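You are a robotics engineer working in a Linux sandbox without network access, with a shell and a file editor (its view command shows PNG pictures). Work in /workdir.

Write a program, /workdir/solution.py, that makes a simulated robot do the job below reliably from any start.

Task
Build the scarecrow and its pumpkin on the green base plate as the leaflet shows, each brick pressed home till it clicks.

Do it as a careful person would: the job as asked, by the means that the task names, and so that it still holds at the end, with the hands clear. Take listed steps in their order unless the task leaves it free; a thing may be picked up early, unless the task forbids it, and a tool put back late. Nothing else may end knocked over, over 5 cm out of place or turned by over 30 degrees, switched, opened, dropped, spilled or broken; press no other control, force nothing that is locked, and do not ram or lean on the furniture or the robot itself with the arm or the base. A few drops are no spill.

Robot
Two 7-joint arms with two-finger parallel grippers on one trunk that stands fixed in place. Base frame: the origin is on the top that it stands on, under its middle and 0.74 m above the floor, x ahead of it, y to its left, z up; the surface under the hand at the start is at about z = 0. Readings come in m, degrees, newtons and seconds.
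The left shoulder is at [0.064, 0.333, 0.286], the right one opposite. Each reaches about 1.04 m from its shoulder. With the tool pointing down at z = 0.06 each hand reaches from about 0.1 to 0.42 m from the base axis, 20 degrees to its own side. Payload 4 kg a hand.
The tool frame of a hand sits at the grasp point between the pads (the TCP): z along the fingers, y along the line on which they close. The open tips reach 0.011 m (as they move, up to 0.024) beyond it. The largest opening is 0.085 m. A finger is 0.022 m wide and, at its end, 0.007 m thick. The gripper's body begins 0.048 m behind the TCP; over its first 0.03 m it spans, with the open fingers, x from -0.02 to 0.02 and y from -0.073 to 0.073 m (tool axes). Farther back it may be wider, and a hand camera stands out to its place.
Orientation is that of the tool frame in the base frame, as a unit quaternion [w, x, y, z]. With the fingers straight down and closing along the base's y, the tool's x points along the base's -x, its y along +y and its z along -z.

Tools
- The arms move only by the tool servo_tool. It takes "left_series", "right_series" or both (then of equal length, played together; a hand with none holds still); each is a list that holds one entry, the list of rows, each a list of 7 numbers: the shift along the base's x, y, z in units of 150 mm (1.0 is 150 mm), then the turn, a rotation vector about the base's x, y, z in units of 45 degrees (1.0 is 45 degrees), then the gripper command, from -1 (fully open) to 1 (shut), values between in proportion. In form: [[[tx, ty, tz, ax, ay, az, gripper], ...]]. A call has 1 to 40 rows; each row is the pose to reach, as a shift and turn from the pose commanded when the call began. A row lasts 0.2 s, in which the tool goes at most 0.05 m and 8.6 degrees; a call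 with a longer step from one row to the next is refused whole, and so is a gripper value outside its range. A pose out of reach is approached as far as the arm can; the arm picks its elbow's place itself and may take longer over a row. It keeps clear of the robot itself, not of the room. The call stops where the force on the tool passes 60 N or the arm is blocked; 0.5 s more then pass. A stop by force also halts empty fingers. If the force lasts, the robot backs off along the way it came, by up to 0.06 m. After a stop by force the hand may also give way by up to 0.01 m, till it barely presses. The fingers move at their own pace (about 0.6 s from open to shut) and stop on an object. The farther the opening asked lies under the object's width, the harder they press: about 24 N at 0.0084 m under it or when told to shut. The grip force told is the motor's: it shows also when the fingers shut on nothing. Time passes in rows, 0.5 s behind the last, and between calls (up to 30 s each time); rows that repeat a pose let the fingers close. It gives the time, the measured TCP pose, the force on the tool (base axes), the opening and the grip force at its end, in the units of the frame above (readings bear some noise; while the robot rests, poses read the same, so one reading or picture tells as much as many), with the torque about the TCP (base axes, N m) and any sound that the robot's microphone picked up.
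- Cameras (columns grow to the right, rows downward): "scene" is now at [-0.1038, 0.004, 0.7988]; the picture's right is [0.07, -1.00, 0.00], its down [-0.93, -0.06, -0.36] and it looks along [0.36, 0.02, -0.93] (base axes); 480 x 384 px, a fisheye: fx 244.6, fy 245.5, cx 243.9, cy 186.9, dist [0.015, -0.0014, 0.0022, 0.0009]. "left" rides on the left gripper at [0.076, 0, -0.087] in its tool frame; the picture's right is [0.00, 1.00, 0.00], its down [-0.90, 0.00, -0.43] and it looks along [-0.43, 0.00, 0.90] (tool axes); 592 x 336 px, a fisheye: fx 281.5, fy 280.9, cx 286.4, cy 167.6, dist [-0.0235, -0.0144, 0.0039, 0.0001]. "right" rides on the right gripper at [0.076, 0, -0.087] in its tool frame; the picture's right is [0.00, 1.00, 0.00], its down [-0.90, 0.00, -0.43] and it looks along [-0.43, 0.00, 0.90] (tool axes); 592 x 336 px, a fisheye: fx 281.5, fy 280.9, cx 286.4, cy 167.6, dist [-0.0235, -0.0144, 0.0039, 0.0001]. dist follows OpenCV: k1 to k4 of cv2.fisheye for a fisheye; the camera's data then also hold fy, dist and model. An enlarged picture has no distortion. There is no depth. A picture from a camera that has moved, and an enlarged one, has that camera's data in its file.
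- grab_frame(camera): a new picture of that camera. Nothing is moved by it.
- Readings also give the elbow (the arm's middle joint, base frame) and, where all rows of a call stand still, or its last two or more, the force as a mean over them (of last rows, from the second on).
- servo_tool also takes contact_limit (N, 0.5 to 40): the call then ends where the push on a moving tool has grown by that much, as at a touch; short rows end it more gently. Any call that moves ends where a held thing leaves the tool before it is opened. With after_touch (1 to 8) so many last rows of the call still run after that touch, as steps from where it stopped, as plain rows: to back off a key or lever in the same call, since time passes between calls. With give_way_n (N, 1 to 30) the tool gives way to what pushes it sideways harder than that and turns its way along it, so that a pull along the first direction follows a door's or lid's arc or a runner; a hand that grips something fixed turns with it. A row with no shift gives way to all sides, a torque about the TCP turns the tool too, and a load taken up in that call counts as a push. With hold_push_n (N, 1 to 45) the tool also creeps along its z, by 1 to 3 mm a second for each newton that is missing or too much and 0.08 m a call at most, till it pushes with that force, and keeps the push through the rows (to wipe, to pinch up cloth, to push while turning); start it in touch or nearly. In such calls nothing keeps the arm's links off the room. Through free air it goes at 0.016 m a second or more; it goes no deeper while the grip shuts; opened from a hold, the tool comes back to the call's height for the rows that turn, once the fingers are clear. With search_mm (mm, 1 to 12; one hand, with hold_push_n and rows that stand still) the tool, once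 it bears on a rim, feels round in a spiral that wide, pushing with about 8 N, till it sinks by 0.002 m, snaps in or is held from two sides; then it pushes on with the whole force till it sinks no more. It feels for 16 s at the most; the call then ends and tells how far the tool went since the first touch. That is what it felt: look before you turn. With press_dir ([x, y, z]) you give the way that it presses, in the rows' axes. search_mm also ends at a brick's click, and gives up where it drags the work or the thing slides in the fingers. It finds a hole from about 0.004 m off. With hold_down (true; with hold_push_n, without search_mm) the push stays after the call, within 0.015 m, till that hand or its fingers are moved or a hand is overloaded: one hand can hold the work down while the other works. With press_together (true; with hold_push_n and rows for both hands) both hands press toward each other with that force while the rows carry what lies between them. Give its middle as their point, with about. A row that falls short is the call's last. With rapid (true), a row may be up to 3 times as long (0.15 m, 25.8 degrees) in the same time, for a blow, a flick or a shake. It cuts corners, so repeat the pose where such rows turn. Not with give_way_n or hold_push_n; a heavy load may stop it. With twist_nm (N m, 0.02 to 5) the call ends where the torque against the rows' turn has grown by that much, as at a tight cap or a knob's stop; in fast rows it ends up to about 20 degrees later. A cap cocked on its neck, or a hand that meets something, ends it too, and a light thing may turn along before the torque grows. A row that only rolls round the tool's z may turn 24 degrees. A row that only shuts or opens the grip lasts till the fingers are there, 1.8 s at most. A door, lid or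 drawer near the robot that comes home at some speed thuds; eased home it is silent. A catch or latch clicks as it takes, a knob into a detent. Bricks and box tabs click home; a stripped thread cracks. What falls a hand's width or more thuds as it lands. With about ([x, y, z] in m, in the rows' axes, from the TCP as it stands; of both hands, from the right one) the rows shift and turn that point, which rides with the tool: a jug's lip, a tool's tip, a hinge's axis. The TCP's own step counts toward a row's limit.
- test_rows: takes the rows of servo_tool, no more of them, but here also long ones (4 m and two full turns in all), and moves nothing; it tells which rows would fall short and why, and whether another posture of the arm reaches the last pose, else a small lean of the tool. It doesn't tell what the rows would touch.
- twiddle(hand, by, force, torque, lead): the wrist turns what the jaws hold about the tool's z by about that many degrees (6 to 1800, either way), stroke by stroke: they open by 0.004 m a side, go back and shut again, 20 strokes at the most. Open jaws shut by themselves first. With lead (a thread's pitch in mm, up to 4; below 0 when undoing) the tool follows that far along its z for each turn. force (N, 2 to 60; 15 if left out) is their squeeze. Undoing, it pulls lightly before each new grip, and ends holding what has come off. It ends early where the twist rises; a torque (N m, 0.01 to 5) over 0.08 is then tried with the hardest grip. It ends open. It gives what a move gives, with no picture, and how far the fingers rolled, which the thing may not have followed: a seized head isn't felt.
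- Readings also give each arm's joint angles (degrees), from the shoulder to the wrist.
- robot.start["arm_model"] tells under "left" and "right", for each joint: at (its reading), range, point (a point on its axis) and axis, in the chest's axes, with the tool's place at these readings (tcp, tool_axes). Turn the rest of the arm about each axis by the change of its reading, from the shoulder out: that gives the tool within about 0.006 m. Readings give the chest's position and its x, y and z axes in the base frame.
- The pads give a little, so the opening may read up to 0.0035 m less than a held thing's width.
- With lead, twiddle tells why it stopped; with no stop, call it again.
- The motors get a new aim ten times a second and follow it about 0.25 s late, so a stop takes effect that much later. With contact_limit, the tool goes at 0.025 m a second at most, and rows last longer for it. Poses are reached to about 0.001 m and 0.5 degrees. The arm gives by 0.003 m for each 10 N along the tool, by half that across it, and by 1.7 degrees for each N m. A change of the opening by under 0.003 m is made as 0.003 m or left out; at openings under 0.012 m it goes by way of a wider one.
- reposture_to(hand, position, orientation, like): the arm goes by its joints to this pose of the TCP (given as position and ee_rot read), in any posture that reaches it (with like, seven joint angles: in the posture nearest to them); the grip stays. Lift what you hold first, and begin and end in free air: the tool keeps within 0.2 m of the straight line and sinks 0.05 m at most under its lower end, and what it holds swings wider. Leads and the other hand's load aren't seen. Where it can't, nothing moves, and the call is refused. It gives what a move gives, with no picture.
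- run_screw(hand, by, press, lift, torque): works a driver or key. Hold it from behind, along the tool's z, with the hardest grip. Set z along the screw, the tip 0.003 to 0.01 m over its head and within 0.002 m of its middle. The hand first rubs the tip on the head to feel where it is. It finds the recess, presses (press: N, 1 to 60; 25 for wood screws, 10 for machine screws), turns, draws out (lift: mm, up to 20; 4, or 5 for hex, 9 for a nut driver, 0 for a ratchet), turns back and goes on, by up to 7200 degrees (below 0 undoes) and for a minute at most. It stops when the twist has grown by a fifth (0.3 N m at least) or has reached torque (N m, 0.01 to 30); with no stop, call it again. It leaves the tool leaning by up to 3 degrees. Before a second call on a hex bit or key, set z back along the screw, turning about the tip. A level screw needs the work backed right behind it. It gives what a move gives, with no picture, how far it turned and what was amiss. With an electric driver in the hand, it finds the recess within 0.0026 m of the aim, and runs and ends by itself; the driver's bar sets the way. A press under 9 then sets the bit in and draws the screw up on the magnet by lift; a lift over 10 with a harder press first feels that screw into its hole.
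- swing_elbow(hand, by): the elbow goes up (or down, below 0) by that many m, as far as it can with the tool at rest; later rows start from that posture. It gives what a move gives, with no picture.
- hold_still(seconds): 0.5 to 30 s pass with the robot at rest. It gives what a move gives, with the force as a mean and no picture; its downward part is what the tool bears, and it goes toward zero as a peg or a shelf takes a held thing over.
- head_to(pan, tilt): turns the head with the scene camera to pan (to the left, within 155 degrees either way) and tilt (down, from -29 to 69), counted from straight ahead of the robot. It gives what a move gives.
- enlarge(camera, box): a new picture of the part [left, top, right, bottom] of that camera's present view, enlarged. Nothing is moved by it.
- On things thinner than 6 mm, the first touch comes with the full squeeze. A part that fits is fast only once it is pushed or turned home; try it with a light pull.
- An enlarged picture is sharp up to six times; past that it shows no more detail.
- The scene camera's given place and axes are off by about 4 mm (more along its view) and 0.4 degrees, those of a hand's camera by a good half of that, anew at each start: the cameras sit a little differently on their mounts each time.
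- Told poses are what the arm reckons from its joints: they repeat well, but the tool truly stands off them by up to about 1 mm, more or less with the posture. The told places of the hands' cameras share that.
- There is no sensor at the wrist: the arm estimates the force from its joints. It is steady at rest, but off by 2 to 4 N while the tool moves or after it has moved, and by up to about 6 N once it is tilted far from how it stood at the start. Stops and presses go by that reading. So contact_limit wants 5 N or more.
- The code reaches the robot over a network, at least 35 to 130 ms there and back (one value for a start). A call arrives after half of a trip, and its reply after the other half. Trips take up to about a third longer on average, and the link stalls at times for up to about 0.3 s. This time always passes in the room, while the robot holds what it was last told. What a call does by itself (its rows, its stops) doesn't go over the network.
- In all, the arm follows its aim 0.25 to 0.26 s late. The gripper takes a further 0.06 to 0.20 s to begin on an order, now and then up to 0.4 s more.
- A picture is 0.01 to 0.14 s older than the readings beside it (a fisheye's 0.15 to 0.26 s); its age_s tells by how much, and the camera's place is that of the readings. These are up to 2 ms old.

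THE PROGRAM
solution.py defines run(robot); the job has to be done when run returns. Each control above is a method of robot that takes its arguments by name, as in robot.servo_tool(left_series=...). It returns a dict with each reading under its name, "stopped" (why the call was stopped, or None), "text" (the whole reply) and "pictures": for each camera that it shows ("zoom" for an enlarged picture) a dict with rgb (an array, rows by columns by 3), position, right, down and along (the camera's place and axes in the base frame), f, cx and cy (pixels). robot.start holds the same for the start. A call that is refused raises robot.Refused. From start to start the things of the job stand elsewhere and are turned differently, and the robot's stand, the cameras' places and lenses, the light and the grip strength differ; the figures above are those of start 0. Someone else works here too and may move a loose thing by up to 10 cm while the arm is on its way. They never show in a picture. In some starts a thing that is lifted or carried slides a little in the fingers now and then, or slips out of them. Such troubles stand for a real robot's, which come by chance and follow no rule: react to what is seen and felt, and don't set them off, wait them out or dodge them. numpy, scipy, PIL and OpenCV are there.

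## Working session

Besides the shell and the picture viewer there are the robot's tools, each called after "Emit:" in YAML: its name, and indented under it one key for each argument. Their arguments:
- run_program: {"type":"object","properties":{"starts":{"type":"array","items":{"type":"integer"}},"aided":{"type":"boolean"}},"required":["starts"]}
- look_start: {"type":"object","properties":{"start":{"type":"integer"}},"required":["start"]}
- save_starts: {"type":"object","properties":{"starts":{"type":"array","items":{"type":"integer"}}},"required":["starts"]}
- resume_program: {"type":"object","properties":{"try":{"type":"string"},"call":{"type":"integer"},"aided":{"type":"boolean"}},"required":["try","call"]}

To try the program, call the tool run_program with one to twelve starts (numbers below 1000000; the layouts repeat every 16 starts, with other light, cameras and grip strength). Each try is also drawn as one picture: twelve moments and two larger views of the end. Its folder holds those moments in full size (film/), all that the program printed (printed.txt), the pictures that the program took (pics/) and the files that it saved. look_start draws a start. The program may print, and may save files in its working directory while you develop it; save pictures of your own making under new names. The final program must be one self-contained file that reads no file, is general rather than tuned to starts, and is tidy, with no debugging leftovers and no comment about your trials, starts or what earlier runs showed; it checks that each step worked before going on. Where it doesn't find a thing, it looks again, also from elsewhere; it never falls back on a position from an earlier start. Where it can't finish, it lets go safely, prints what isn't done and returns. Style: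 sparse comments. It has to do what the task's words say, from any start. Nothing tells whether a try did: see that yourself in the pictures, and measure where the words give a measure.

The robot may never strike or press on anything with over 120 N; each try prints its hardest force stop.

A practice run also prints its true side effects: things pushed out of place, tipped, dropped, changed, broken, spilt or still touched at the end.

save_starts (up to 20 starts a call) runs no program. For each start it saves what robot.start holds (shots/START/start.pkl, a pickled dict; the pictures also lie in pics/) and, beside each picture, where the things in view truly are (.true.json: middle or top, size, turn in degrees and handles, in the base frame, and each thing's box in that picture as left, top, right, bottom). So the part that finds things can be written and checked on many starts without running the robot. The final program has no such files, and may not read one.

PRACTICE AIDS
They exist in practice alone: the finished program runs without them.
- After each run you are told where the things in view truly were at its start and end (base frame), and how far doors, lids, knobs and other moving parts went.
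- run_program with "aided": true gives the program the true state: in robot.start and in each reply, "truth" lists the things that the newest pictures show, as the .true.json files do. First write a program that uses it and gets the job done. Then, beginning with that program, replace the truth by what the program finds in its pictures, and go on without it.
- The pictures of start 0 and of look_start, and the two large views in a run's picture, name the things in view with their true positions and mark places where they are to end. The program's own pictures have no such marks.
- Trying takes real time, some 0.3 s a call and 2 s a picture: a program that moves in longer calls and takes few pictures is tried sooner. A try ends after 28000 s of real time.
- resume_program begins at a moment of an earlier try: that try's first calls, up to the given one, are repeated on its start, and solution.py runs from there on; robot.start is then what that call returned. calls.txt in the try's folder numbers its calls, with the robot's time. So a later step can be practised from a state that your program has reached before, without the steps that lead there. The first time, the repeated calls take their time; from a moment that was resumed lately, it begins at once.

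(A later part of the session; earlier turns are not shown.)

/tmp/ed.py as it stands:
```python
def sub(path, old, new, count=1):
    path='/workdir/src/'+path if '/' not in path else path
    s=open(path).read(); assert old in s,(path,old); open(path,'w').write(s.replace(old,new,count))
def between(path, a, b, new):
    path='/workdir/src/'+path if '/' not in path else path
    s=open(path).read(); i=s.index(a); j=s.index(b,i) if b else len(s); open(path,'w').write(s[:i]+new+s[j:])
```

```bash
cd /workdir; cat src/20_vision.py src/25_finding.py src/27_things.py
```

```text
# ---------------------------------------------------------------- pictures

class View:
    """A distortion-free picture with the pose of its camera."""

    def __init__(self, rgb, frame, f, cx, cy):
        self.rgb, self.frame, self.f, self.centre = rgb, frame, f, np.array([cx, cy])
        self.eye = frame[:3, 3]
        self.smooth = cv2.GaussianBlur(rgb.astype(np.float32), (0, 0), 0.8)
        self.screens, self.white = [], None
        self.blank = np.zeros(rgb.shape[:2], bool)

    def project(self, points):
        p = (points - self.eye) @ self.frame[:3, :3]
        return self.f * p[..., :2] / np.maximum(p[..., 2:], 1e-3) + self.centre

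    def rays(self, pixels):
        flat = (np.asarray(pixels, float) - self.centre) / self.f
        return np.concatenate([flat, np.ones_like(flat[..., :1])], -1) @ self.frame[:3, :3].T

    def on_plane(self, pixels, z):
        rays = self.rays(pixels)
        return self.eye + rays * (z - self.eye[2]) / np.minimum(rays[..., 2:], -1e-3)

    def contains(self, pixels, margin=2):
        return ((pixels > margin) & (pixels < np.array(self.rgb.shape[1::-1]) - 1 - margin)).all(-1)

    def shows(self, points):
        return self.contains(self.project(points)) & ~hidden(points, self.eye, self.screens)

    def grain(self, point):
        """Metres per pixel at a point."""
        return (point - self.eye) @ self.frame[:3, 2] / self.f

    def sample(self, image, pixels):
        pixels = pixels.astype(np.float32)
        return cv2.remap(image, pixels[..., 0], pixels[..., 1], cv2.INTER_LINEAR, borderMode=cv2.BORDER_REPLICATE)

    def patch(self, point, grain, half):
        """The view turned toward a point and resampled to a given grain."""
        along = unit(point - self.eye)
        right = unit(np.cross(self.frame[:3, 1], along))
        frame = pose(self.eye, np.c_[right, np.cross(along, right), along])
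        f = np.linalg.norm(point - self.eye) / grain
        grid = (np.mgrid[-half:half + 1, -half:half + 1][::-1].transpose(1, 2, 0)) / f
        points = self.eye + np.dstack([grid, np.ones(grid.shape[:2])]) @ frame[:3, :3].T
        source = self.rgb.astype(np.float32)
        if grain > 1.3 * self.grain(point):
            source = cv2.GaussianBlur(source, (0, 0), 0.4 * grain / self.grain(point))
        pixels = self.project(points)
        result = View(self.sample(source, pixels), frame, f, half, half)
        result.blank = ~self.contains(pixels, 0)
        result.screens, result.white = self.screens, self.white
        return result

    def covered(self):
        """The pixels that show nothing, or only a screen."""
        mask = self.blank.astype(np.uint8)
        for solid in self.screens:
            corners = solid.corners()
            if ((corners - self.eye) @ self.frame[:3, 2]).min() > 0.01:
                cv2.fillConvexPoly(mask, cv2.convexHull(np.round(self.project(corners)).astype(np.int32)), 1)
        return mask > 0

    def colours(self, points):
        return self.sample(self.smooth, self.project(points)[None])[0]


def camera_frame(picture):
    u, _, vt = np.linalg.svd(np.array([picture["right"], picture["down"], picture["along"]]).T)
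    return pose(picture["position"], u @ vt)


def edge_offsets(view, frame, edges, reach):
    """For each edge sample: pixel, normal, offset to the best edge nearby, and that edge's clearness."""
    points = apply(frame, edges[:, :3])
    pixels = view.project(points)
    along = view.project(points + edges[:, 3:6] @ frame[:3, :3].T * 1e-4) - pixels
    along = unit(along)
    normal = np.c_[along[:, 1], -along[:, 0]]
    steps = np.arange(-int(reach) - 3, int(reach) + 4)
    grid = pixels[:, None] + steps[:, None] * normal[:, None]
    strips = [view.sample(view.smooth, grid + side * along[:, None]) for side in (-1.2, 0, 1.2)]
    profile = sum(strips) / 3
    slope = (profile[:, 2:] - profile[:, :-2]) / 2
    across = np.linalg.norm(slope, axis=2)
    lengthwise = np.linalg.norm(strips[2] - strips[0], axis=2)[:, 1:-1] / 2.4
    clear = np.maximum(across - 1.2 * lengthwise, 0) / (np.linalg.norm(profile[:, 1:-1], axis=2) + 25)
    clear = clear ** 2 / (clear ** 2 + 0.014 ** 2)
    holes = edges[:, 6] == HOLE
    clear[holes] *= slope[holes].sum(2) < 0
    peak = (across[:, 1:-1] >= across[:, :-2]) & (across[:, 1:-1] > across[:, 2:])
    merit = peak * clear[:, 1:-1] * np.exp(-0.5 * (steps[2:-2] / (0.7 * reach)) ** 2)
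    rows, best = np.arange(len(edges)), merit.argmax(1) + 1
    before, at, after = (across[rows, best + k] for k in (-1, 0, 1))
    offset = steps[1:-1][best] + 0.5 * (before - after) / np.minimum(before - 2 * at + after, -1e-6)
    return pixels, normal, offset, clear[rows, best] * peak[rows, best - 1]


class Fit:
    """A shape's pose, brought onto the edges of a picture; outline and detail tell how well, from 0 to 1."""

    def __init__(self, view, shape, guess, slack, reach=0.002):
        self.view, self.shape, self.frame = view, shape, guess
        self.outline = self.detail = self.shown = 0.0
        grain = view.grain(guess[:3, 3])
        self.tight = max(0.7, 0.00015 / grain)
        stiffness = np.diag(1 / np.r_[slack[:3], np.radians(slack[3:])] ** 2)
        reach = max(reach / grain, 2.5)
        for span in np.r_[np.geomspace(reach, 2.5 * self.tight, 5), 2.5 * self.tight]:
            edges = self.visible_edges()
            if len(edges) < 20:
                return
            pixels, normal, offset, clear = edge_offsets(view, self.frame, edges, span)
            targets = pixels + normal * offset[:, None]
            weight = clear * np.where(edges[:, 6] == STUD, 0.3, 1.0)
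            for scale in (0.6 * span, 0.35 * span, 0.25 * span):
                points = apply(self.frame, edges[:, :3])
                error = ((targets - view.project(points)) * normal).sum(1)
                depth = (points - view.eye) @ view.frame[:3, 2]
                slant = -((pixels - view.centre) * normal).sum(1)
                pull = np.c_[view.f * normal, slant] / depth[:, None] @ view.frame[:3, :3].T
                jacobian = np.c_[pull, np.cross(points - self.frame[:3, 3], pull)]
                w = weight / (1 + (error / scale) ** 2) ** 2 / (3 * scale) ** 2
                self.information = jacobian.T @ (jacobian * w[:, None])
                force = jacobian.T @ (w * error) + stiffness @ difference(guess, self.frame)
                self.frame = moved(self.frame, np.linalg.solve(self.information + stiffness, force))
        self.measure()

    def visible_edges(self):
        edges = self.shape.seen_from(apply(inverse(self.frame), self.view.eye))
        shown = self.view.shows(apply(self.frame, edges[:, :3]))
        self.shown = shown.mean()
        return edges[shown]

    def hits(self, edges):
        _, _, offset, clear = edge_offsets(self.view, self.frame, edges, 2.5 * self.tight)
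        return clear * np.exp(-0.5 * (offset / (1.3 * self.tight)) ** 2)

    def measure(self):
        edges = self.visible_edges()
        if len(edges) >= 20:
            hit = self.hits(edges)
            outer, inner = np.isin(edges[:, 6], (EDGE, FLANK)), np.isin(edges[:, 6], (HOLE, INSIDE))
            self.outline = hit[outer].sum() / max(outer.sum(), 8)
            self.detail = hit[inner].mean() if inner.sum() > 10 else 0.8 * self.outline

    @property
    def agreement(self):
        return (self.outline + self.detail + min(self.outline, self.detail)) / 3


# ---------------------------------------------------------------- finding bricks

# Bounds of log(red / green), log(green / blue) and log(brightness), against the grey of the board.
COLOURS = {
    "green": ((-3.0, -0.9), (0.3, 1.8), (-1.8, 0.3)),
    "brown": ((0.38, 0.8), (0.4, 1.5), (-1.9, -0.5)),
    "blue": ((-2.5, -0.3), (-1.6, -0.5), (-1.6, 0.4)),
    "red": ((1.05, 2.8), (-0.2, 1.1), (-1.3, 0.4)),
    "yellow": ((0.15, 0.47), (1.4, 3.2), (-0.7, 0.6)),
    "orange": ((0.55, 1.0), (1.15, 2.6), (-0.8, 0.6)),
    "black": ((-0.3, 0.35), (-0.4, 0.7), (-4.0, -1.3)),
}
COLOUR_BLUR = np.array([0.07, 0.18, 0.18])
SEARCH_GRAIN = 0.001
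DIRECTIONS = 8


def likeness(rgb, white, colour):
    logs = np.log((rgb + 8) / (white + 8))
    tint = np.stack([logs[..., 0] - logs[..., 1], logs[..., 1] - logs[..., 2],
                     np.log((rgb.max(-1) + 8) / (white.mean() + 8))], -1)
    low, high = np.array(COLOURS[colour]).T
    return np.exp(-0.5 * (((tint - np.clip(tint, low, high)) / COLOUR_BLUR) ** 2).sum(-1)).astype(np.float32)


def ring(pixels, outward, count=28):
    """Points spread along the outline of some pixels, moved outward."""
    hull = cv2.convexHull(pixels.astype(np.float32))[:, 0]
    sides = np.roll(hull, -1, 0) - hull
    ends = np.cumsum(np.linalg.norm(sides, axis=1))
    along = (np.arange(count) + 0.5) / count * ends[-1]
    k = np.searchsorted(ends, along)
    way = unit(sides[k])
    return hull[k] + sides[k] - way * (ends[k] - along)[:, None] + outward * np.c_[way[:, 1], -way[:, 0]]


class Matcher:
    """Scores the poses of one kind of brick in a picture, at all shifts within a radius."""

    def __init__(self, view, kind, centre, radius):
        self.kind, self.reach = kind, int(radius / SEARCH_GRAIN)
        self.view = view.patch(centre, SEARCH_GRAIN, self.reach + int(1.25 * kind.radius / SEARCH_GRAIN) + 24)
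        rgb = self.view.smooth
        bright = np.linalg.norm(rgb, axis=2)
        down, right = np.gradient(rgb, axis=(0, 1))
        maps = []
        for angle in np.arange(DIRECTIONS) * np.pi / DIRECTIONS:
            c, s = np.cos(angle), np.sin(angle)
            excess = np.linalg.norm(c * down - s * right, axis=2) - 1.2 * np.linalg.norm(c * right + s * down, axis=2)
            excess = np.maximum(excess, 0) / (bright + 25)
            maps.append(cv2.GaussianBlur(excess / (excess + 0.05), (0, 0), 0.8))
        wide = cv2.GaussianBlur(bright, (0, 0), 3.5)
        maps.append(np.clip(4 * (wide - cv2.GaussianBlur(bright, (0, 0), 1.0)) / (wide + 25), -0.5, 1))
        maps.append(likeness(rgb, view.white, kind.colour))
        maps = np.array(maps, np.float32)
        maps[:, cv2.dilate(self.view.covered().astype(np.uint8), None) > 0] = np.r_[[0.15] * DIRECTIONS, 0, 0.4][:, None]
        self.windows = sliding_window_view(maps, (2 * self.reach + 1,) * 2, axis=(1, 2))

    def match(self, frame):
        """The best score of an attitude, and its pose at that shift."""
        view, kind = self.view, self.kind
        eye = apply(inverse(frame), view.eye)
        edges = kind.sketch.seen_from(eye)
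        pixels = view.project(apply(frame, edges[:, :3]))
        along = view.project(apply(frame, edges[:, :3] + 0.001 * edges[:, 3:6])) - pixels
        direction = np.round(np.arctan2(along[:, 1], along[:, 0]) / np.pi * DIRECTIONS) % DIRECTIONS
        parts = [(pixels, direction, 1.0),
                 (ring(view.project(apply(frame, kind.body.corners())), -2.5), DIRECTIONS + 1, 0.5),
                 (ring(view.project(apply(frame, kind.hull.corners())), 2.5), DIRECTIONS + 1, -0.5)]
        if eye[2] > 0.3 * np.linalg.norm(eye):
            parts.append((view.project(apply(frame, kind.studs)), DIRECTIONS, 0.25))
        score = 0
        for pixels, channel, weight in parts:
            column, row = np.clip(np.round(pixels - self.reach), 0, self.windows.shape[1] - 1).astype(int).T
            score = score + weight * self.windows[np.asarray(channel, int), row, column].mean(0)
        row, column = np.unravel_index(score.argmax(), score.shape)
        pixel = view.project(frame[:3, 3]) + [column - self.reach, row - self.reach]
        return score[row, column], pose(view.on_plane(pixel, frame[2, 3]), frame[:3, :3])


def runs_on(kind, fit):
    """Whether the studs go on beyond a side of a fitted brick, as they do on a part of a longer one."""
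    view = fit.view
    for way in (X, -X, Y, -Y)[:len(kind.turns)]:
        studs = kind.studs[kind.studs @ way > kind.a - PITCH] + PITCH * way
        holes = np.vstack([circle(stud, HOLE_RADIUS, 14, HOLE) for stud in studs])
        face = apply(fit.frame, studs - STUD_HEIGHT * Z - 0.006 * way)
        if view.shows(apply(fit.frame, holes[:, :3])).all() and fit.hits(holes).mean() > max(0.3, 0.6 * fit.detail) \
                and likeness(view.colours(face), view.white, kind.colour).mean() > 0.5:
            return True
    return False


def merit_of(kind, fit):
    """From 0 to 1: how well the edges, the studs and the colour of a fitted brick bear it out."""
    view, grain = fit.view, fit.view.grain(fit.frame[:3, 3])
    hues = []
    for solid, outward in ((kind.body, -0.0025), (kind.hull, 0.003)):
        pixels = ring(view.project(apply(fit.frame, solid.corners())), outward / grain, 48)
        points = view.eye + view.rays(pixels) * grain * view.f
        points = points[view.shows(points)]
        hues.append(likeness(view.colours(points), view.white, kind.colour).mean() if len(points) > 4 else 0.3)
    merit = 0.45 * fit.outline + 0.2 * fit.detail + 0.35 * (hues[0] - hues[1])
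    if grain < 0.0007 and abs(unit(view.eye - fit.frame[:3, 3]) @ fit.frame[:3, 2]) > 0.55:
        merit *= min(1.0, 0.5 + 1.5 * fit.detail)
    return merit * min(1.0, 0.5 + 0.6 * fit.shown) * (0.5 if runs_on(kind, fit) else 1)


class Brick:
    """A loose brick, and how sure the sight of it was."""

    def __init__(self, kind, frame, merit=1.0):
        self.kind, self.frame, self.merit = kind, frame, merit

    @property
    def middle(self):
        return apply(self.frame, self.kind.body.frame[:3, 3])

    @property
    def solid(self):
        return self.kind.hull.placed(self.frame)


def resting(kind, attitude, point, floor):
    """The pose of a brick with its middle over a point and its lowest corner at the floor's height."""
    frame = pose(point, attitude[:3, :3]) @ inverse(kind.body.frame)
    return shift(z=floor - apply(frame, kind.hull.corners())[:, 2].min()) @ frame


def best_turns(matcher, attitude, period, point, floor):
    """The two best turns about the vertical of a brick in some attitude: score, yaw and pose."""
    kind = matcher.kind
    yaws = np.arange(0, period, yaw_step(kind))
    first = [matcher.match(resting(kind, turn(Z, yaw) @ attitude, point, floor(point))) for yaw in yaws]
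    scores = np.array([score for score, _ in first])
    peaks = np.flatnonzero((scores >= np.roll(scores, 1)) & (scores >= np.roll(scores, -1)) & (scores > 0.25))
    for k in peaks[np.argsort(-scores[peaks])][:2]:
        middle = apply(first[k][1], kind.body.frame[:3, 3])
        score, frame = matcher.match(resting(kind, turn(Z, yaws[k]) @ attitude, middle, floor(middle)))
        yield score, yaws[k], frame


def yaw_step(kind):
    return np.clip(np.degrees(0.002 / kind.radius), 3, 8)


def locate(view, kind, point, radius, floor, fallen=False):
    """The best match for an upright or fallen brick near a point; floor(point) is the height it lies at."""
    matcher = Matcher(view, kind, point, radius)
    steepest = min(30.0, np.degrees(0.6 * BOARD_SIZE[2] / kind.b))
    guesses = []
    for score, yaw, frame in best_turns(matcher, np.eye(4), kind.turns[1], point, floor):
        middle = apply(frame, kind.body.frame[:3, 3])
        lowest = min(map(floor, disc(middle, kind.radius)))
        guesses += [] if fallen else [(score, frame)]
        for way, slope, more in itertools.product(range(0, 360, 45), (1.7, 2.3) if fallen else (0.5, 1.1), (-1, 0, 1)):
            attitude = turn(turn(Z, yaw + way)[:3, 0], slope * steepest) @ turn(Z, yaw + more * yaw_step(kind))
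            score, frame = matcher.match(resting(kind, attitude, middle, lowest))
            guesses.append((score - 0.01, frame))
    guesses = sorted(guesses, key=lambda guess: -guess[0])[:3]
    for attitude, period in kind.fallen if fallen else ():
        guesses += [(score, frame) for score, _, frame in best_turns(matcher, attitude, period, point, floor)]
    found = [refine(view, kind, frame) for score, frame in guesses if score > 0.25]
    return max(found, key=lambda brick: brick.merit, default=None)


def refine(view, kind, frame, reach=0.002):
    fit = Fit(view, kind.shape, frame, (0.005, 0.005, 0.005, 8, 8, 8), reach)
    fit = Fit(view, kind.shape, fit.frame, (0.004, 0.004, 0.003, 5, 5, 5), 0.001)
    return Brick(kind, fit.frame, merit_of(kind, fit))


def coloured_spots(view, colour):
    """Points on the table that stand out from their surroundings in a colour."""
    middle = view.on_plane(np.array(view.rgb.shape[1::-1]) / 2, 0.015)
    scale = min(1.0, view.grain(middle) / 0.002)
    small = cv2.resize(view.smooth, None, fx=scale, fy=scale, interpolation=cv2.INTER_AREA)
    free = cv2.resize((~view.covered()).astype(np.float32), small.shape[1::-1], interpolation=cv2.INTER_AREA)
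    like = likeness(small, view.white, colour) * free
    size = 0.001 * scale / view.grain(middle)
    inner = cv2.GaussianBlur(like, (0, 0), 7 * size)
    strength = inner - (0 if colour == "green" else cv2.GaussianBlur(like, (0, 0), 40 * size))
    peaks = (strength > 0.3) & (strength == cv2.dilate(strength, np.ones((int(24 * size) | 1,) * 2)))
    pixels = np.argwhere(peaks)[np.argsort(-strength[peaks]), ::-1]
    return view.on_plane((pixels + 0.5) / scale - 0.5, 0.018)


def bricks_in(view, floor, wanted, beyond_doubt):
    """All bricks that a picture shows, at the points for which wanted(point) holds."""
    found = []
    for colour in dict.fromkeys(kind.colour for kind in KINDS[1:]):
        for point in coloured_spots(view, colour):
            if not wanted(point) or any(b.kind.colour == colour and b.solid.distance(point) < 0.008 for b in found):
                continue
            seen = []
            for fallen in (False, True):
                if all(brick.merit < beyond_doubt for brick in seen):
                    more = [locate(view, kind, point, kind.radius, floor, fallen) for kind in KINDS if kind.colour == colour]
                    for brick in filter(None, more):
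                        brick.merit -= 0.05 * fallen
                        if brick.merit > 0.4 and brick.solid.distance(point) < 0.01:
                            seen.append(brick)
            if seen:
                found.append(max(seen, key=lambda brick: brick.merit))
    return found


# ---------------------------------------------------------------- finding the board, the leaflet and the bin

def border(length, width, grow, z=0.0):
    """Points along the four sides of a rectangle, without its corners, each moved outward."""
    t = np.linspace(-0.42, 0.42, 8)[:, None]
    sides = [t * length * X + s * (width / 2 + grow) * Y for s in (-1, 1)]
    sides += [t * width * Y + s * (length / 2 + grow) * X for s in (-1, 1)]
    return np.vstack(sides) + z * Z


SHEET = shift(z=LEAFLET_HEIGHT / 2) @ turn(X, np.degrees(np.arctan2(LEAFLET_HEIGHT, LEAFLET_RUN)))
SHEET_LENGTH = np.hypot(LEAFLET_HEIGHT, LEAFLET_RUN)


# Probes: points that look pale, and for each two more of which at least one looks warm.

def board_probes(d):
    return np.array([border(*BOARD_SIZE[:2], grow, BOARD_SIZE[2]) for grow in (-d, d, d)])


def leaflet_probes(d):
    return apply(SHEET, [border(LEAFLET_WIDTH, SHEET_LENGTH, grow) for grow in (-d, d, d)])


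def bin_probes(d):
    length, width, height = BIN_SIZE
    wall, contents = border(length, width, -0.006, 0.75 * height), border(length / 3, width / 3, 0, height / 2)
    return np.array([np.vstack([wall, wall])] + [np.vstack([border(length, width, d, z), contents]) for z in (height, 0)])


def paleness(view, grey):
    """1 where a picture is about as pale as a given grey, -1 where it is as warm as wood, else 0."""
    warmth = np.log((view.smooth[..., 0] + 8) / (view.smooth[..., 2] + 8) * (grey[2] + 8) / (grey[0] + 8))
    result = np.interp(warmth, (-0.25, -0.1, 0.24, 0.42), (0, 1, 1, -1)) * ~view.covered()
    return np.pad(result[1:-1, 1:-1], 1).astype(np.float32)


def find_pale(view, pale, probes, period, allowed):
    """The pose of a pale thing on the wooden table, and a score up to 1."""
    matrix = view.frame[:3, :3].astype(np.float32)

    def ranked(places, yaws, d):
        points = probes(d)
        offsets = (places - view.eye).astype(np.float32) @ matrix
        results = []
        for yaw in yaws:
            p = offsets[:, None] + apply(turn(Z, yaw), points.reshape(-1, 3)).astype(np.float32) @ matrix
            values = view.sample(pale, view.f * p[..., :2] / p[..., 2:] + view.centre).reshape(-1, *points.shape[:2])
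            scores = (values[:, 0] - np.minimum(values[:, 1], values[:, 2])).mean(1) / 2
            results.append(np.c_[scores, places[:, :2], np.full(len(places), yaw)])
        results = np.vstack(results)
        return results[np.argsort(-results[:, 0])]

    def refined(guess):
        for step, d in ((0.005, 0.008), (0.0015, 0.004)):
            around = np.mgrid[-5:6, -5:6, 0:1].reshape(3, -1).T * step
            guess = ranked(around + [*guess[1:3], 0], guess[3] + np.arange(-5, 6) * step * 200, d)[0]
        return guess

    places = np.mgrid[0.1:1.1:0.02, -0.95:0.95:0.02, 0:1].reshape(3, -1).T
    guesses, found = ranked(places[allowed(places)], np.arange(0, period, 5), 0.018), []
    for _ in range(5):
        found.append(refined(guesses[0]))
        guesses = guesses[(apart(guesses[:, 1:], guesses[0, 1:]) > 0.04) | (np.abs(wrap(guesses[:, 3] - guesses[0, 3])) > 20)]
    score, x, y, yaw = max(found, key=lambda guess: guess[0])
    return shift(x, y) @ turn(Z, yaw), score
```

View /tmp/m.png

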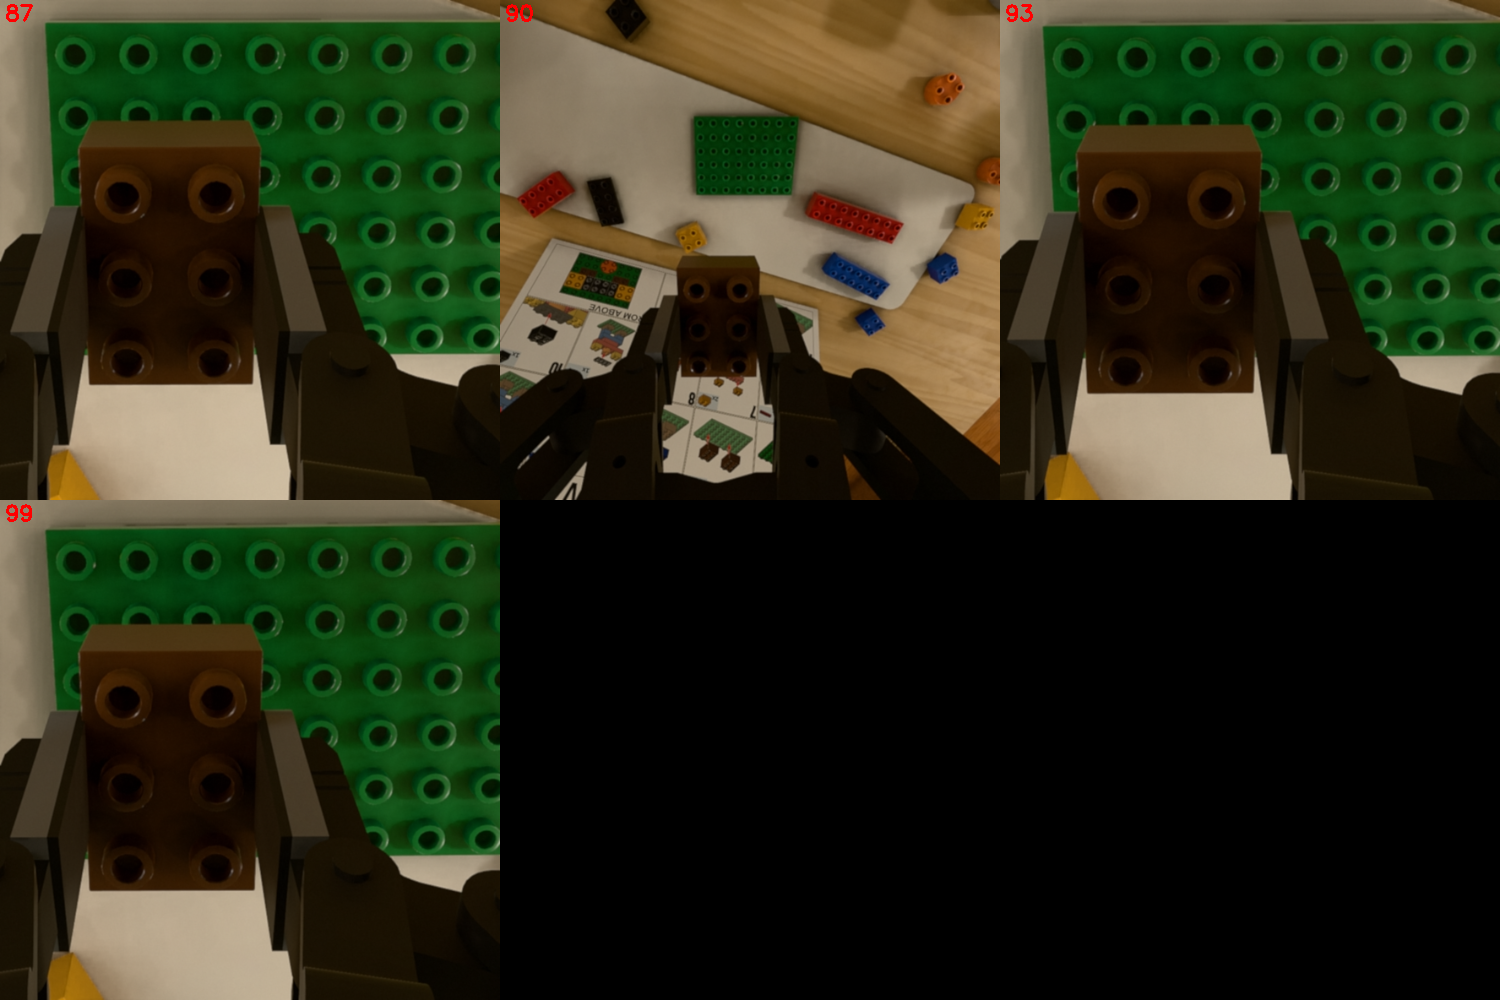

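```bash
cd /workdir; cat src/40_world.py src/15_hand.py; grep -n "def look" -A22 src/30_motion.py; cat dev/ed.py dev/build.sh
```

```text
# ---------------------------------------------------------------- the table and what is on it

class Step:
    """A brick of the leaflet: its middle in studs from the plate's middle, and the height it stands at.

    Its spots are where it is pressed: the middle, and then over each end of what bears it.
    """

    def __init__(self, name, kind, across, back, height, angle=0, studs=4, ends=0.0):
        self.name, self.kind, self.studs = name, kind, studs
        self.seat = shift(across * PITCH, back * PITCH, height + kind.height) @ turn(Z, angle)
        self.spots = [shift(x * PITCH) for x in dict.fromkeys((0, ends, -ends))]


STEPS = [
    Step("left boot", FOOT, -2, 0.5, 0, 90, studs=6, ends=0.5),
    Step("right boot", FOOT, 2, 0.5, 0, 90, studs=6, ends=0.5),
    Step("left leg", LEG, -2, 1, BRICK_HEIGHT),
    Step("right leg", LEG, 2, 1, BRICK_HEIGHT),
    Step("hips", HIPS, 0, 1, 2 * BRICK_HEIGHT, studs=8, ends=2),
    Step("chest", CHEST, 0, 1, 3 * BRICK_HEIGHT, studs=8, ends=1),
    Step("arms", ARMS, 0, 1, 4 * BRICK_HEIGHT, studs=8, ends=1),
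    Step("left hand", HAND, -3, 1, 5 * BRICK_HEIGHT),
    Step("right hand", HAND, 3, 1, 5 * BRICK_HEIGHT),
    Step("head", ROUND, 0, 1, 5 * BRICK_HEIGHT),
    Step("brim", BRIM, 0, 1, 6 * BRICK_HEIGHT),
    Step("hat", HAT, 0, 1, 6 * BRICK_HEIGHT + PLATE_HEIGHT),
    Step("pumpkin", ROUND, 0, -2, 0),
]

TABLE = block((-2, 2), (-2, 2), (-1, 0))
BOARD, TUB = (Solid(shift(z=size[2] / 2), np.array(size) / 2) for size in (BOARD_SIZE, BIN_SIZE))
BIN = [TUB.grown([0.006, 0.006, 0]), TUB.grown([-0.03, -0.03, 0.025])]
LEAFLET = [Solid(SHEET @ shift(z=-0.03), (LEAFLET_WIDTH / 2, SHEET_LENGTH / 2, 0.03)),
           block((-LEAFLET_WIDTH / 2, LEAFLET_WIDTH / 2), (0.03, 0.12), (0, LEAFLET_HEIGHT / 2))]
MAST = [rod((0, 0, 0), (0, 0, 0.06), 0.052), block((-0.12, 0.072), (-0.027, 0.027), (0.055, 0.115)),
        rod((0, 0, 0.1), (-0.125, 0, 0.66), 0.022)]


class World:
    def __init__(self, shoulders):
        self.plate = self.board = self.leaflet = self.bin = None
        self.built, self.loose = [], []
        self.trunk = list(MAST)
        for shoulder in shoulders:
            self.trunk += [rod(shoulder * [1, 1, 0], shoulder, 0.05), rod(shoulder - 0.06 * Z, shoulder + 0.05 * Z, 0.072)]

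    def structure(self):
        """The plate with the bricks that are on it, in the plate's frame."""
        parts = [BASE.shape.placed(np.eye(4))] + [step.kind.shape.placed(step.seat) for step in self.built]
        return Shape(np.vstack([part.edges for part in parts]), [s for part in parts for s in part.solids])

    def tower(self):
        return [step.kind.hull.placed(self.plate @ step.seat) for step in self.built]

    def stack(self):
        return [] if self.plate is None else [BASE.hull.placed(self.plate)] + self.tower()

    def next_step(self):
        return next((step for step in STEPS if step not in self.built), None)

    def uncovered(self):
        """The built steps with nothing on them, the latest first."""
        hulls = [step.kind.hull.placed(step.seat) for step in self.built]
        return [step for step in reversed(self.built)
                if clearance(apply(step.seat, step.kind.studs + 0.001 * Z), hulls) > 0]

    def top(self):
        return self.plate[2, 3] + STUD_HEIGHT + max([0] + [step.seat[2, 3] for step in self.built])

    def furniture(self):
        solids = [] if self.leaflet is None else [s.placed(self.leaflet) for s in LEAFLET]
        return solids + ([] if self.bin is None else [s.placed(self.bin) for s in BIN])

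    def ground(self):
        return [TABLE] + ([] if self.board is None else [BOARD.grown([0.003, 0.003, 0]).placed(self.board)])

    def things(self, but=None):
        solids = self.trunk + [s.grown(0.004) for s in self.furniture()] + self.stack()
        return solids + [brick.solid for brick in self.loose if brick is not but]

    def solids(self, but=None):
        return self.ground() + self.things(but)

    def off_board(self, point):
        """How far a point is beyond the board's edge; below zero on the board."""
        if self.board is None:
            return np.inf
        return (np.abs(apply(inverse(self.board), point))[..., :2] - BOARD.half[:2]).max(-1)

    def off_plate(self, point):
        if self.plate is None:
            return np.inf
        return (np.abs(apply(inverse(self.plate), point))[..., :2] - BASE.body.half[:2]).max(-1)

    def plate_is_level(self):
        return self.off_board(apply(self.plate, BASE.body.corners())).max() < 0.03

    def floor(self, point):
        """The height at which a loose brick lies at a point."""
        if self.off_plate(point) < 0:
            return self.plate[2, 3] + STUD_HEIGHT
        return BOARD_SIZE[2] if self.off_board(point) < 0 else 0.0

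    def grounded(self, brick, eye):
        """A brick that seems sunk in the table or the board is nearer to the camera than it seems."""
        points = apply(brick.frame, brick.kind.skin)
        sunk = max(0, (np.where(self.off_board(points) < -0.008, BOARD_SIZE[2], 0) - points[:, 2]).max())
        ray = eye - brick.middle
        return Brick(brick.kind, pose(sunk * ray / ray[2]) @ brick.frame, brick.merit)

    def of_kind(self, kind):
        return [brick for brick in self.loose if brick.kind is kind]

    def surely_has(self, kind):
        return any(brick.merit > 0.55 for brick in self.of_kind(kind))

    def strays(self):
        """The loose bricks that lie on the plate or on what is built."""
        return [brick for brick in self.loose if self.off_plate(apply(brick.frame, brick.kind.skin)).min() < -0.004]

    def forget(self, brick):
        self.loose = [other for other in self.loose if other is not brick]

    def free_spots(self, kind):
        """Places on the board or close beside it, each with the room round it."""
        points = apply(self.board, np.mgrid[-0.42:0.43:0.035, -0.21:0.22:0.03, 0:1].reshape(3, -1).T)
        edge = self.off_board(points)
        points[:, 2] = np.where(edge < 0, BOARD_SIZE[2], 0)
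        room = np.min([solid.distance(points + 0.01 * Z) for solid in self.things()], 0)
        room = np.minimum(room, np.abs(edge) + np.where(edge < 0, 0.012, -0.005)) - kind.radius
        return [(point, min(space, 0.05)) for point, space in zip(points, room) if space > 0.02]

    def nudge(self, offset):
        """Shifts all that the head camera placed."""
        for name in ("board", "leaflet", "bin"):
            if getattr(self, name) is not None:
                setattr(self, name, pose(offset) @ getattr(self, name))
        for brick in self.loose:
            brick.frame = pose(offset) @ brick.frame


# ---------------------------------------------------------------- the hand

FULL_OPENING = 0.085
WRIST_DEPTH = 0.3095
DOWN = turn(Y, 180)
CAMERA_MOUNT = pose((0.0757, 0, -0.087), np.array([Y, (-0.9026, 0, -0.4305), (-0.4305, 0, 0.9026)]).T)
HAND_BODY = [block((-0.0375, 0.0375), (-0.0375, 0.0375), (-0.142, -0.07), cylinder=True),
             block((-0.047, 0.047), (-0.047, 0.047), (-0.35, -0.142), cylinder=True),
             block((-0.056, -0.03), (-0.019, 0.019), (-0.135, -0.073)),
             block((0.03, 0.097), (-0.03, 0.03), (-0.135, -0.075)),
             block((0.03, 0.085), (-0.05, 0.05), (-0.18, -0.115))]


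def tip_reach(opening):
    """How far the finger tips stand beyond the TCP."""
    return np.sqrt(0.0575 ** 2 - (0.037 - (FULL_OPENING - opening) / 2) ** 2) - 0.033


def finger_solids(opening):
    y, tip = opening / 2, tip_reach(opening)
    solids = []
    for s in (-1, 1):
        solids += [block((-0.011, 0.011), (s * y, s * (y + 0.0075)), (tip - 0.038, tip)),
                   block((-0.009, 0.009), (s * (y + 0.0075), s * (y + 0.0135)), (tip - 0.038, tip - 0.006)),
                   block((-0.014, 0.014), (s * y, s * (y + 0.025)), (tip - 0.046, tip - 0.034)),
                   block((-0.02, 0.02), (s * y, s * (y + 0.036)), (-0.048, tip - 0.044))]
    return solids + [block((-0.02, 0.02), (-0.073, 0.073), (-0.095, -0.048))]


@functools.lru_cache(maxsize=256)
def hand_skin(opening):
    """Points on the hand's surface, in the tool frame."""
    solids = finger_solids(opening) + HAND_BODY
    return np.vstack([s.surface(np.clip(0.5 * np.sort(s.half)[1], 0.005, 0.024)) for s in solids])


def clearance(points, solids, enough=0.03):
    """The least distance from the points to the solids, looked into only up to what is enough."""
    least = enough
    low, high = points.min(0), points.max(0)
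    for solid in solids:
        middle, extent = solid.frame[:3, 3], np.abs(solid.frame[:3, :3]) @ solid.half + least
        if least > 0 and (low < middle + extent).all() and (high > middle - extent).all():
            near = points[(np.abs(points - middle) < extent).all(1)]
            if len(near):
                least = min(least, solid.distance(near).min())
    return least


def swept(frames, points):
    return np.vstack([apply(frame, points) for frame in frames])


def hand_room(tool, opening, solids, margin=0.007):
    """The room round the finger tips; the rest of the hand counts as thicker by a margin."""
    skin = hand_skin(opening)
    tips = skin[:, 2] > tip_reach(opening) - 0.03
    return min(clearance(apply(tool, skin[tips]), solids), clearance(apply(tool, skin[~tips]), solids) - margin)
328:    def look(self, points):
329-        view, told = self.lens.picture(self.tool @ CAMERA_MOUNT, points)
330-        view.tool = told @ inverse(CAMERA_MOUNT)
331-        view.screens = [s.placed(view.tool).grown(0.001) for s in finger_solids(self.width)]
332-        return view
def sub(path, old, new, count=1):
    path='/workdir/src/'+path+('' if path.endswith('.py') else '.py') if '/' not in path else path
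    s=open(path).read(); assert old in s,(path,old); open(path,'w').write(s.replace(old,new,count))
def between(path, a, b, new):
    path='/workdir/src/'+path+('' if path.endswith('.py') else '.py') if '/' not in path else path
    s=open(path).read(); i=s.index(a); j=s.index(b,i) if b else len(s); open(path,'w').write(s[:i]+new+s[j:])
#!/bin/bash
# build.sh final -> solution.py without #D lines; build.sh [extra files] -> debug build
cd /workdir
if [ "$1" = final ]; then cat src/*.py | grep -v '#D$' > solution.py; else cat src/*.py dev/debug.py "$@" > solution.py; fi
python3 -m py_compile solution.py && rm -rf __pycache__ && wc -l solution.py
```

```bash
cd /workdir; cat src/10_base.py
```

```text
"""Builds the brick scarecrow and its pumpkin on the green base plate."""
import contextlib
import functools
import itertools

import cv2
import numpy as np
from numpy.lib.stride_tricks import sliding_window_view
from scipy.optimize import least_squares
from scipy.spatial.transform import Rotation

PITCH = 0.016
BRICK_HEIGHT = 0.0192
PLATE_HEIGHT = 0.0064
STUD_HEIGHT = 0.0042
STUD_RADIUS = 0.0047
HOLE_RADIUS = 0.00285
PLAY = 0.00028
WALL = 0.0029
TUBE_RADII = (0.0047, 0.0065)
BOARD_SIZE = (0.66, 0.21, 0.009)
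PLATE_TOP = BOARD_SIZE[2] + PLATE_HEIGHT
BIN_SIZE = (0.22, 0.22, 0.075)
LEAFLET_WIDTH, LEAFLET_HEIGHT, LEAFLET_RUN = 0.42, 0.265, 0.153
X, Y, Z = np.eye(3)


class Trouble(Exception):
    """A step did not work; the caller may try another way."""


class NoWay(Trouble):
    """An arm cannot get somewhere; nothing has moved."""


class Missing(Trouble):
    """A thing is not where it was taken to be."""


class Stuck(Exception):
    """The job cannot be finished."""


# ---------------------------------------------------------------- poses

def unit(v):
    return v / np.maximum(np.linalg.norm(v, axis=-1, keepdims=True), 1e-12)


def rotation(vector):
    return cv2.Rodrigues(np.asarray(vector, float))[0]


def rotation_vector(matrix):
    return Rotation.from_matrix(matrix[:3, :3]).as_rotvec()


def pose(position=(0, 0, 0), matrix=None):
    result = np.eye(4)
    result[:3, 3] = position
    if matrix is not None:
        result[:3, :3] = matrix
    return result


def shift(x=0.0, y=0.0, z=0.0):
    return pose((x, y, z))


def turn(axis, degrees):
    return pose(matrix=rotation(axis * np.radians(degrees)))


def inverse(frame):
    return pose(-frame[:3, :3].T @ frame[:3, 3], frame[:3, :3].T)


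def apply(frame, points):
    return np.asarray(points) @ frame[:3, :3].T + frame[:3, 3]


def difference(a, b):
    """Shift and rotation vector that lead from pose b to pose a."""
    return np.r_[a[:3, 3] - b[:3, 3], rotation_vector(a[:3, :3] @ b[:3, :3].T)]


def moved(frame, step):
    return pose(frame[:3, 3] + step[:3], rotation(step[3:]) @ frame[:3, :3])


def gap(a, b):
    """Distance in m and angle in degrees between two poses."""
    step = difference(a, b)
    return np.linalg.norm(step[:3]), np.degrees(np.linalg.norm(step[3:]))


def apart(a, b):
    """The level distance between two points."""
    return np.linalg.norm((a - b)[..., :2], axis=-1)


def heading(frame):
    return np.degrees(np.arctan2(frame[1, 0], frame[0, 0]))


def lean(frame):
    return np.degrees(np.arccos(np.clip(frame[2, 2], -1, 1)))


def level(frame, z):
    return shift(frame[0, 3], frame[1, 3], z) @ turn(Z, heading(frame))


def wrap(degrees):
    return (degrees + 180) % 360 - 180


# ---------------------------------------------------------------- shapes

class Solid:
    """A box, or a cylinder along its z, about the origin of a frame."""

    def __init__(self, frame, half, cylinder=False):
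        self.frame, self.half, self.cylinder = frame, np.asarray(half, float), cylinder

    def placed(self, frame):
        return Solid(frame @ self.frame, self.half, self.cylinder)

    def grown(self, by):
        return Solid(self.frame, self.half + by, self.cylinder)

    def local(self, points):
        return (points - self.frame[:3, 3]) @ self.frame[:3, :3]

    def distance(self, points):
        p = np.abs(self.local(points))
        if self.cylinder:
            d = np.stack([np.hypot(p[..., 0], p[..., 1]) - self.half[0], p[..., 2] - self.half[2]], -1)
        else:
            d = p - self.half
        return np.linalg.norm(np.maximum(d, 0), axis=-1) + np.minimum(d.max(-1), 0)

    def hides(self, points, eye):
        p = self.local(points)
        ray = self.local(eye) - p
        ray[np.abs(ray) < 1e-9] = 1e-9
        a, b = (-self.half - p) / ray, (self.half - p) / ray
        enter, leave = np.minimum(a, b).max(1), np.maximum(a, b).min(1)
        if self.cylinder:
            square = (ray[:, :2] ** 2).sum(1)
            nearest = -(p[:, :2] * ray[:, :2]).sum(1) / square
            spread = nearest ** 2 - ((p[:, :2] ** 2).sum(1) - self.half[0] ** 2) / square
            spread = np.sqrt(np.maximum(spread, 0))
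            enter, leave = np.maximum(enter, nearest - spread), np.minimum(leave, nearest + spread)
        return (enter < leave) & (leave > 0) & (enter < 1)

    def corners(self):
        if self.cylinder:
            angles = np.radians(np.arange(0, 360, 30))
            signs = [(np.cos(a), np.sin(a), z) for a in angles for z in (-1, 1)]
        else:
            signs = list(itertools.product((-1, 1), repeat=3))
        return apply(self.frame, np.array(signs) * self.half)

    def surface(self, step):
        grids = [np.linspace(-1, 1, int(np.ceil(2 * h / step)) + 1) for h in self.half]
        p = np.stack(np.meshgrid(*grids), -1).reshape(-1, 3)
        p = p[np.abs(p).max(1) > 0.999]
        if self.cylinder:
            p[:, :2] = unit(p[:, :2]) * np.abs(p[:, :2]).max(1, keepdims=True)
        return apply(self.frame, p * self.half)


def block(xs, ys, zs, cylinder=False):
    spans = np.array([xs, ys, zs], float)
    return Solid(pose(spans.mean(1)), np.abs(spans[:, 1] - spans[:, 0]) / 2, cylinder)


def rod(a, b, radius):
    a, b = np.array(a, float), np.array(b, float)
    along = unit(b - a)
    side = unit(np.cross(along, np.eye(3)[np.abs(along).argmin()]))
    frame = pose((a + b) / 2, np.c_[side, np.cross(along, side), along])
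    return Solid(frame, (radius, radius, np.linalg.norm(b - a) / 2), cylinder=True)


def disc(point, radius):
    """Points round a point on the table."""
    return circle(np.array(point, float), radius, 12, EDGE)[:, :3]


def hidden(points, eye, solids):
    result = np.zeros(len(points), bool)
    for solid in solids:
        result |= solid.hides(points, eye)
    return result


EDGE, HOLE, STUD, FLANK, INSIDE = range(5)


def line(a, b, step, sort=EDGE):
    """Samples of an edge: rows of point, direction and sort."""
    a, b = np.array(a, float), np.array(b, float)
    count = max(2, int(round(np.linalg.norm(b - a) / step)))
    points = a + (b - a) * ((np.arange(count) + 0.5) / count)[:, None]
    return np.c_[points, np.tile(unit(b - a), (count, 1)), np.full(count, sort)]


def polygon(corners, step, sort=EDGE):
    return np.vstack([line(a, b, step, sort) for a, b in zip(corners, np.roll(corners, -1, 0))])


def circle(centre, radius, count, sort):
    angles = (np.arange(count) + 0.5) * 2 * np.pi / count
    c, s, zero = np.cos(angles), np.sin(angles), np.zeros(count)
    return np.c_[centre + radius * np.c_[c, s, zero], -s, c, zero, np.full(count, sort)]


def rectangle(a, b, z):
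    return np.array([(a, b, z), (-a, b, z), (-a, -b, z), (a, -b, z)])


class Shape:
    """Edges that show in pictures, and the solids that can hide them."""

    def __init__(self, edges, solids):
        self.edges, self.solids = edges, solids

    def seen_from(self, eye):
        edges = self.edges
        keep = ~hidden(edges[:, :3], eye, [s.grown(-0.00015) for s in self.solids])
        flank = edges[:, 6] == FLANK
        if flank.any():
            points = edges[flank, :3]
            keep[flank] = np.abs((unit(points * [1, 1, 0]) * unit((eye - points) * [1, 1, 0])).sum(1)) < 0.09
        return edges[keep]

    def placed(self, frame):
        edges = self.edges[~np.isin(self.edges[:, 6], (FLANK, INSIDE))]
        edges = np.c_[apply(frame, edges[:, :3]), edges[:, 3:6] @ frame[:3, :3].T, edges[:, 6]]
        return Shape(edges, [s.placed(frame) for s in self.solids])


class Kind:
    """A sort of brick. Its frame lies in the middle of its top face, x along its length."""

    def __init__(self, name, colour, length, width=2, height=BRICK_HEIGHT, cylinder=False):
        self.name, self.colour, self.height, self.cylinder = name, colour, height, cylinder
        self.a, self.b = length * PITCH / 2 - PLAY, width * PITCH / 2 - PLAY
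        self.turns = (0, 90, 180, 270) if length == width else (0, 180)
        self.body = block((-self.a, self.a), (-self.b, self.b), (-height, 0), cylinder)
        self.hull = block((-self.a, self.a), (-self.b, self.b), (-height, STUD_HEIGHT), cylinder)
        self.studs = np.array([((i - (length - 1) / 2) * PITCH, (j - (width - 1) / 2) * PITCH, STUD_HEIGHT)
                               for i in range(length) for j in range(width)])
        self.radius = np.hypot(self.a, self.b)
        self.skin = self.hull.surface(0.008)
        rims = [circle(s, HOLE_RADIUS, 14, HOLE) for s in self.studs]
        rims += [circle(s, STUD_RADIUS, 14, STUD) for s in self.studs]
        self.shape = Shape(np.vstack([self.outline(0.0015)] + rims + self.underside()), [self.body])
        rolls = range(0, self.turns[1], 18 if cylinder else 90)
        self.fallen = [(turn(X, 180), self.turns[1])] + [(turn(X, 90) @ turn(Z, roll), 360) for roll in rolls]
        self.sketch = Shape(self.outline(0.003 + self.a / 25), [self.body])

    def outline(self, step):
        a, b, h = self.a, self.b, self.height
        if self.cylinder:
            count = int(2 * np.pi * a / step)
            parts = [circle(Z * z, a, count, EDGE) for z in (0, -h)]
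            parts += [line(p, p - Z * h, step, FLANK) for p in circle(Z * 0, a, 36, EDGE)[:, :3]]
        else:
            parts = [polygon(rectangle(a, b, z), step) for z in (0, -h)]
            parts += [line(p, p - Z * h, step) for p in rectangle(a, b, 0)]
        return np.vstack(parts)

    def underside(self):
        if self.cylinder:
            return [circle(-self.height * Z, self.a - WALL, 48, INSIDE)]
        tubes = [s - [PITCH / 2, PITCH / 2, STUD_HEIGHT + self.height] for s in self.studs if (s > self.studs[0])[:2].all()]
        rim = polygon(rectangle(self.a - WALL, self.b - WALL, -self.height), 0.002, INSIDE)
        return [rim] + [circle(tube, radius, 14, INSIDE) for tube in tubes for radius in TUBE_RADII]

    def nearest_twin(self, frame, wanted):
        """The pose of the same brick, by its symmetry, that is closest to the wanted one."""
        return min((frame @ turn(Z, t) for t in self.turns), key=lambda f: gap(f, wanted)[1])


BASE = Kind("green base plate", "green", 8, 6, PLATE_HEIGHT)
FOOT = Kind("brown 2x3 brick", "brown", 3)
LEG = Kind("blue 2x2 brick", "blue", 2)
HIPS = Kind("blue 2x6 brick", "blue", 6)
CHEST = Kind("red 2x4 brick", "red", 4)
ARMS = Kind("red 2x8 brick", "red", 8)
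HAND = Kind("yellow 2x2 brick", "yellow", 2)
ROUND = Kind("orange round brick", "orange", 2, cylinder=True)
BRIM = Kind("black 2x4 plate", "black", 4, height=PLATE_HEIGHT)
HAT = Kind("black 2x2 brick", "black", 2)
KINDS = (BASE, FOOT, LEG, HIPS, CHEST, ARMS, HAND, ROUND, BRIM, HAT)
```

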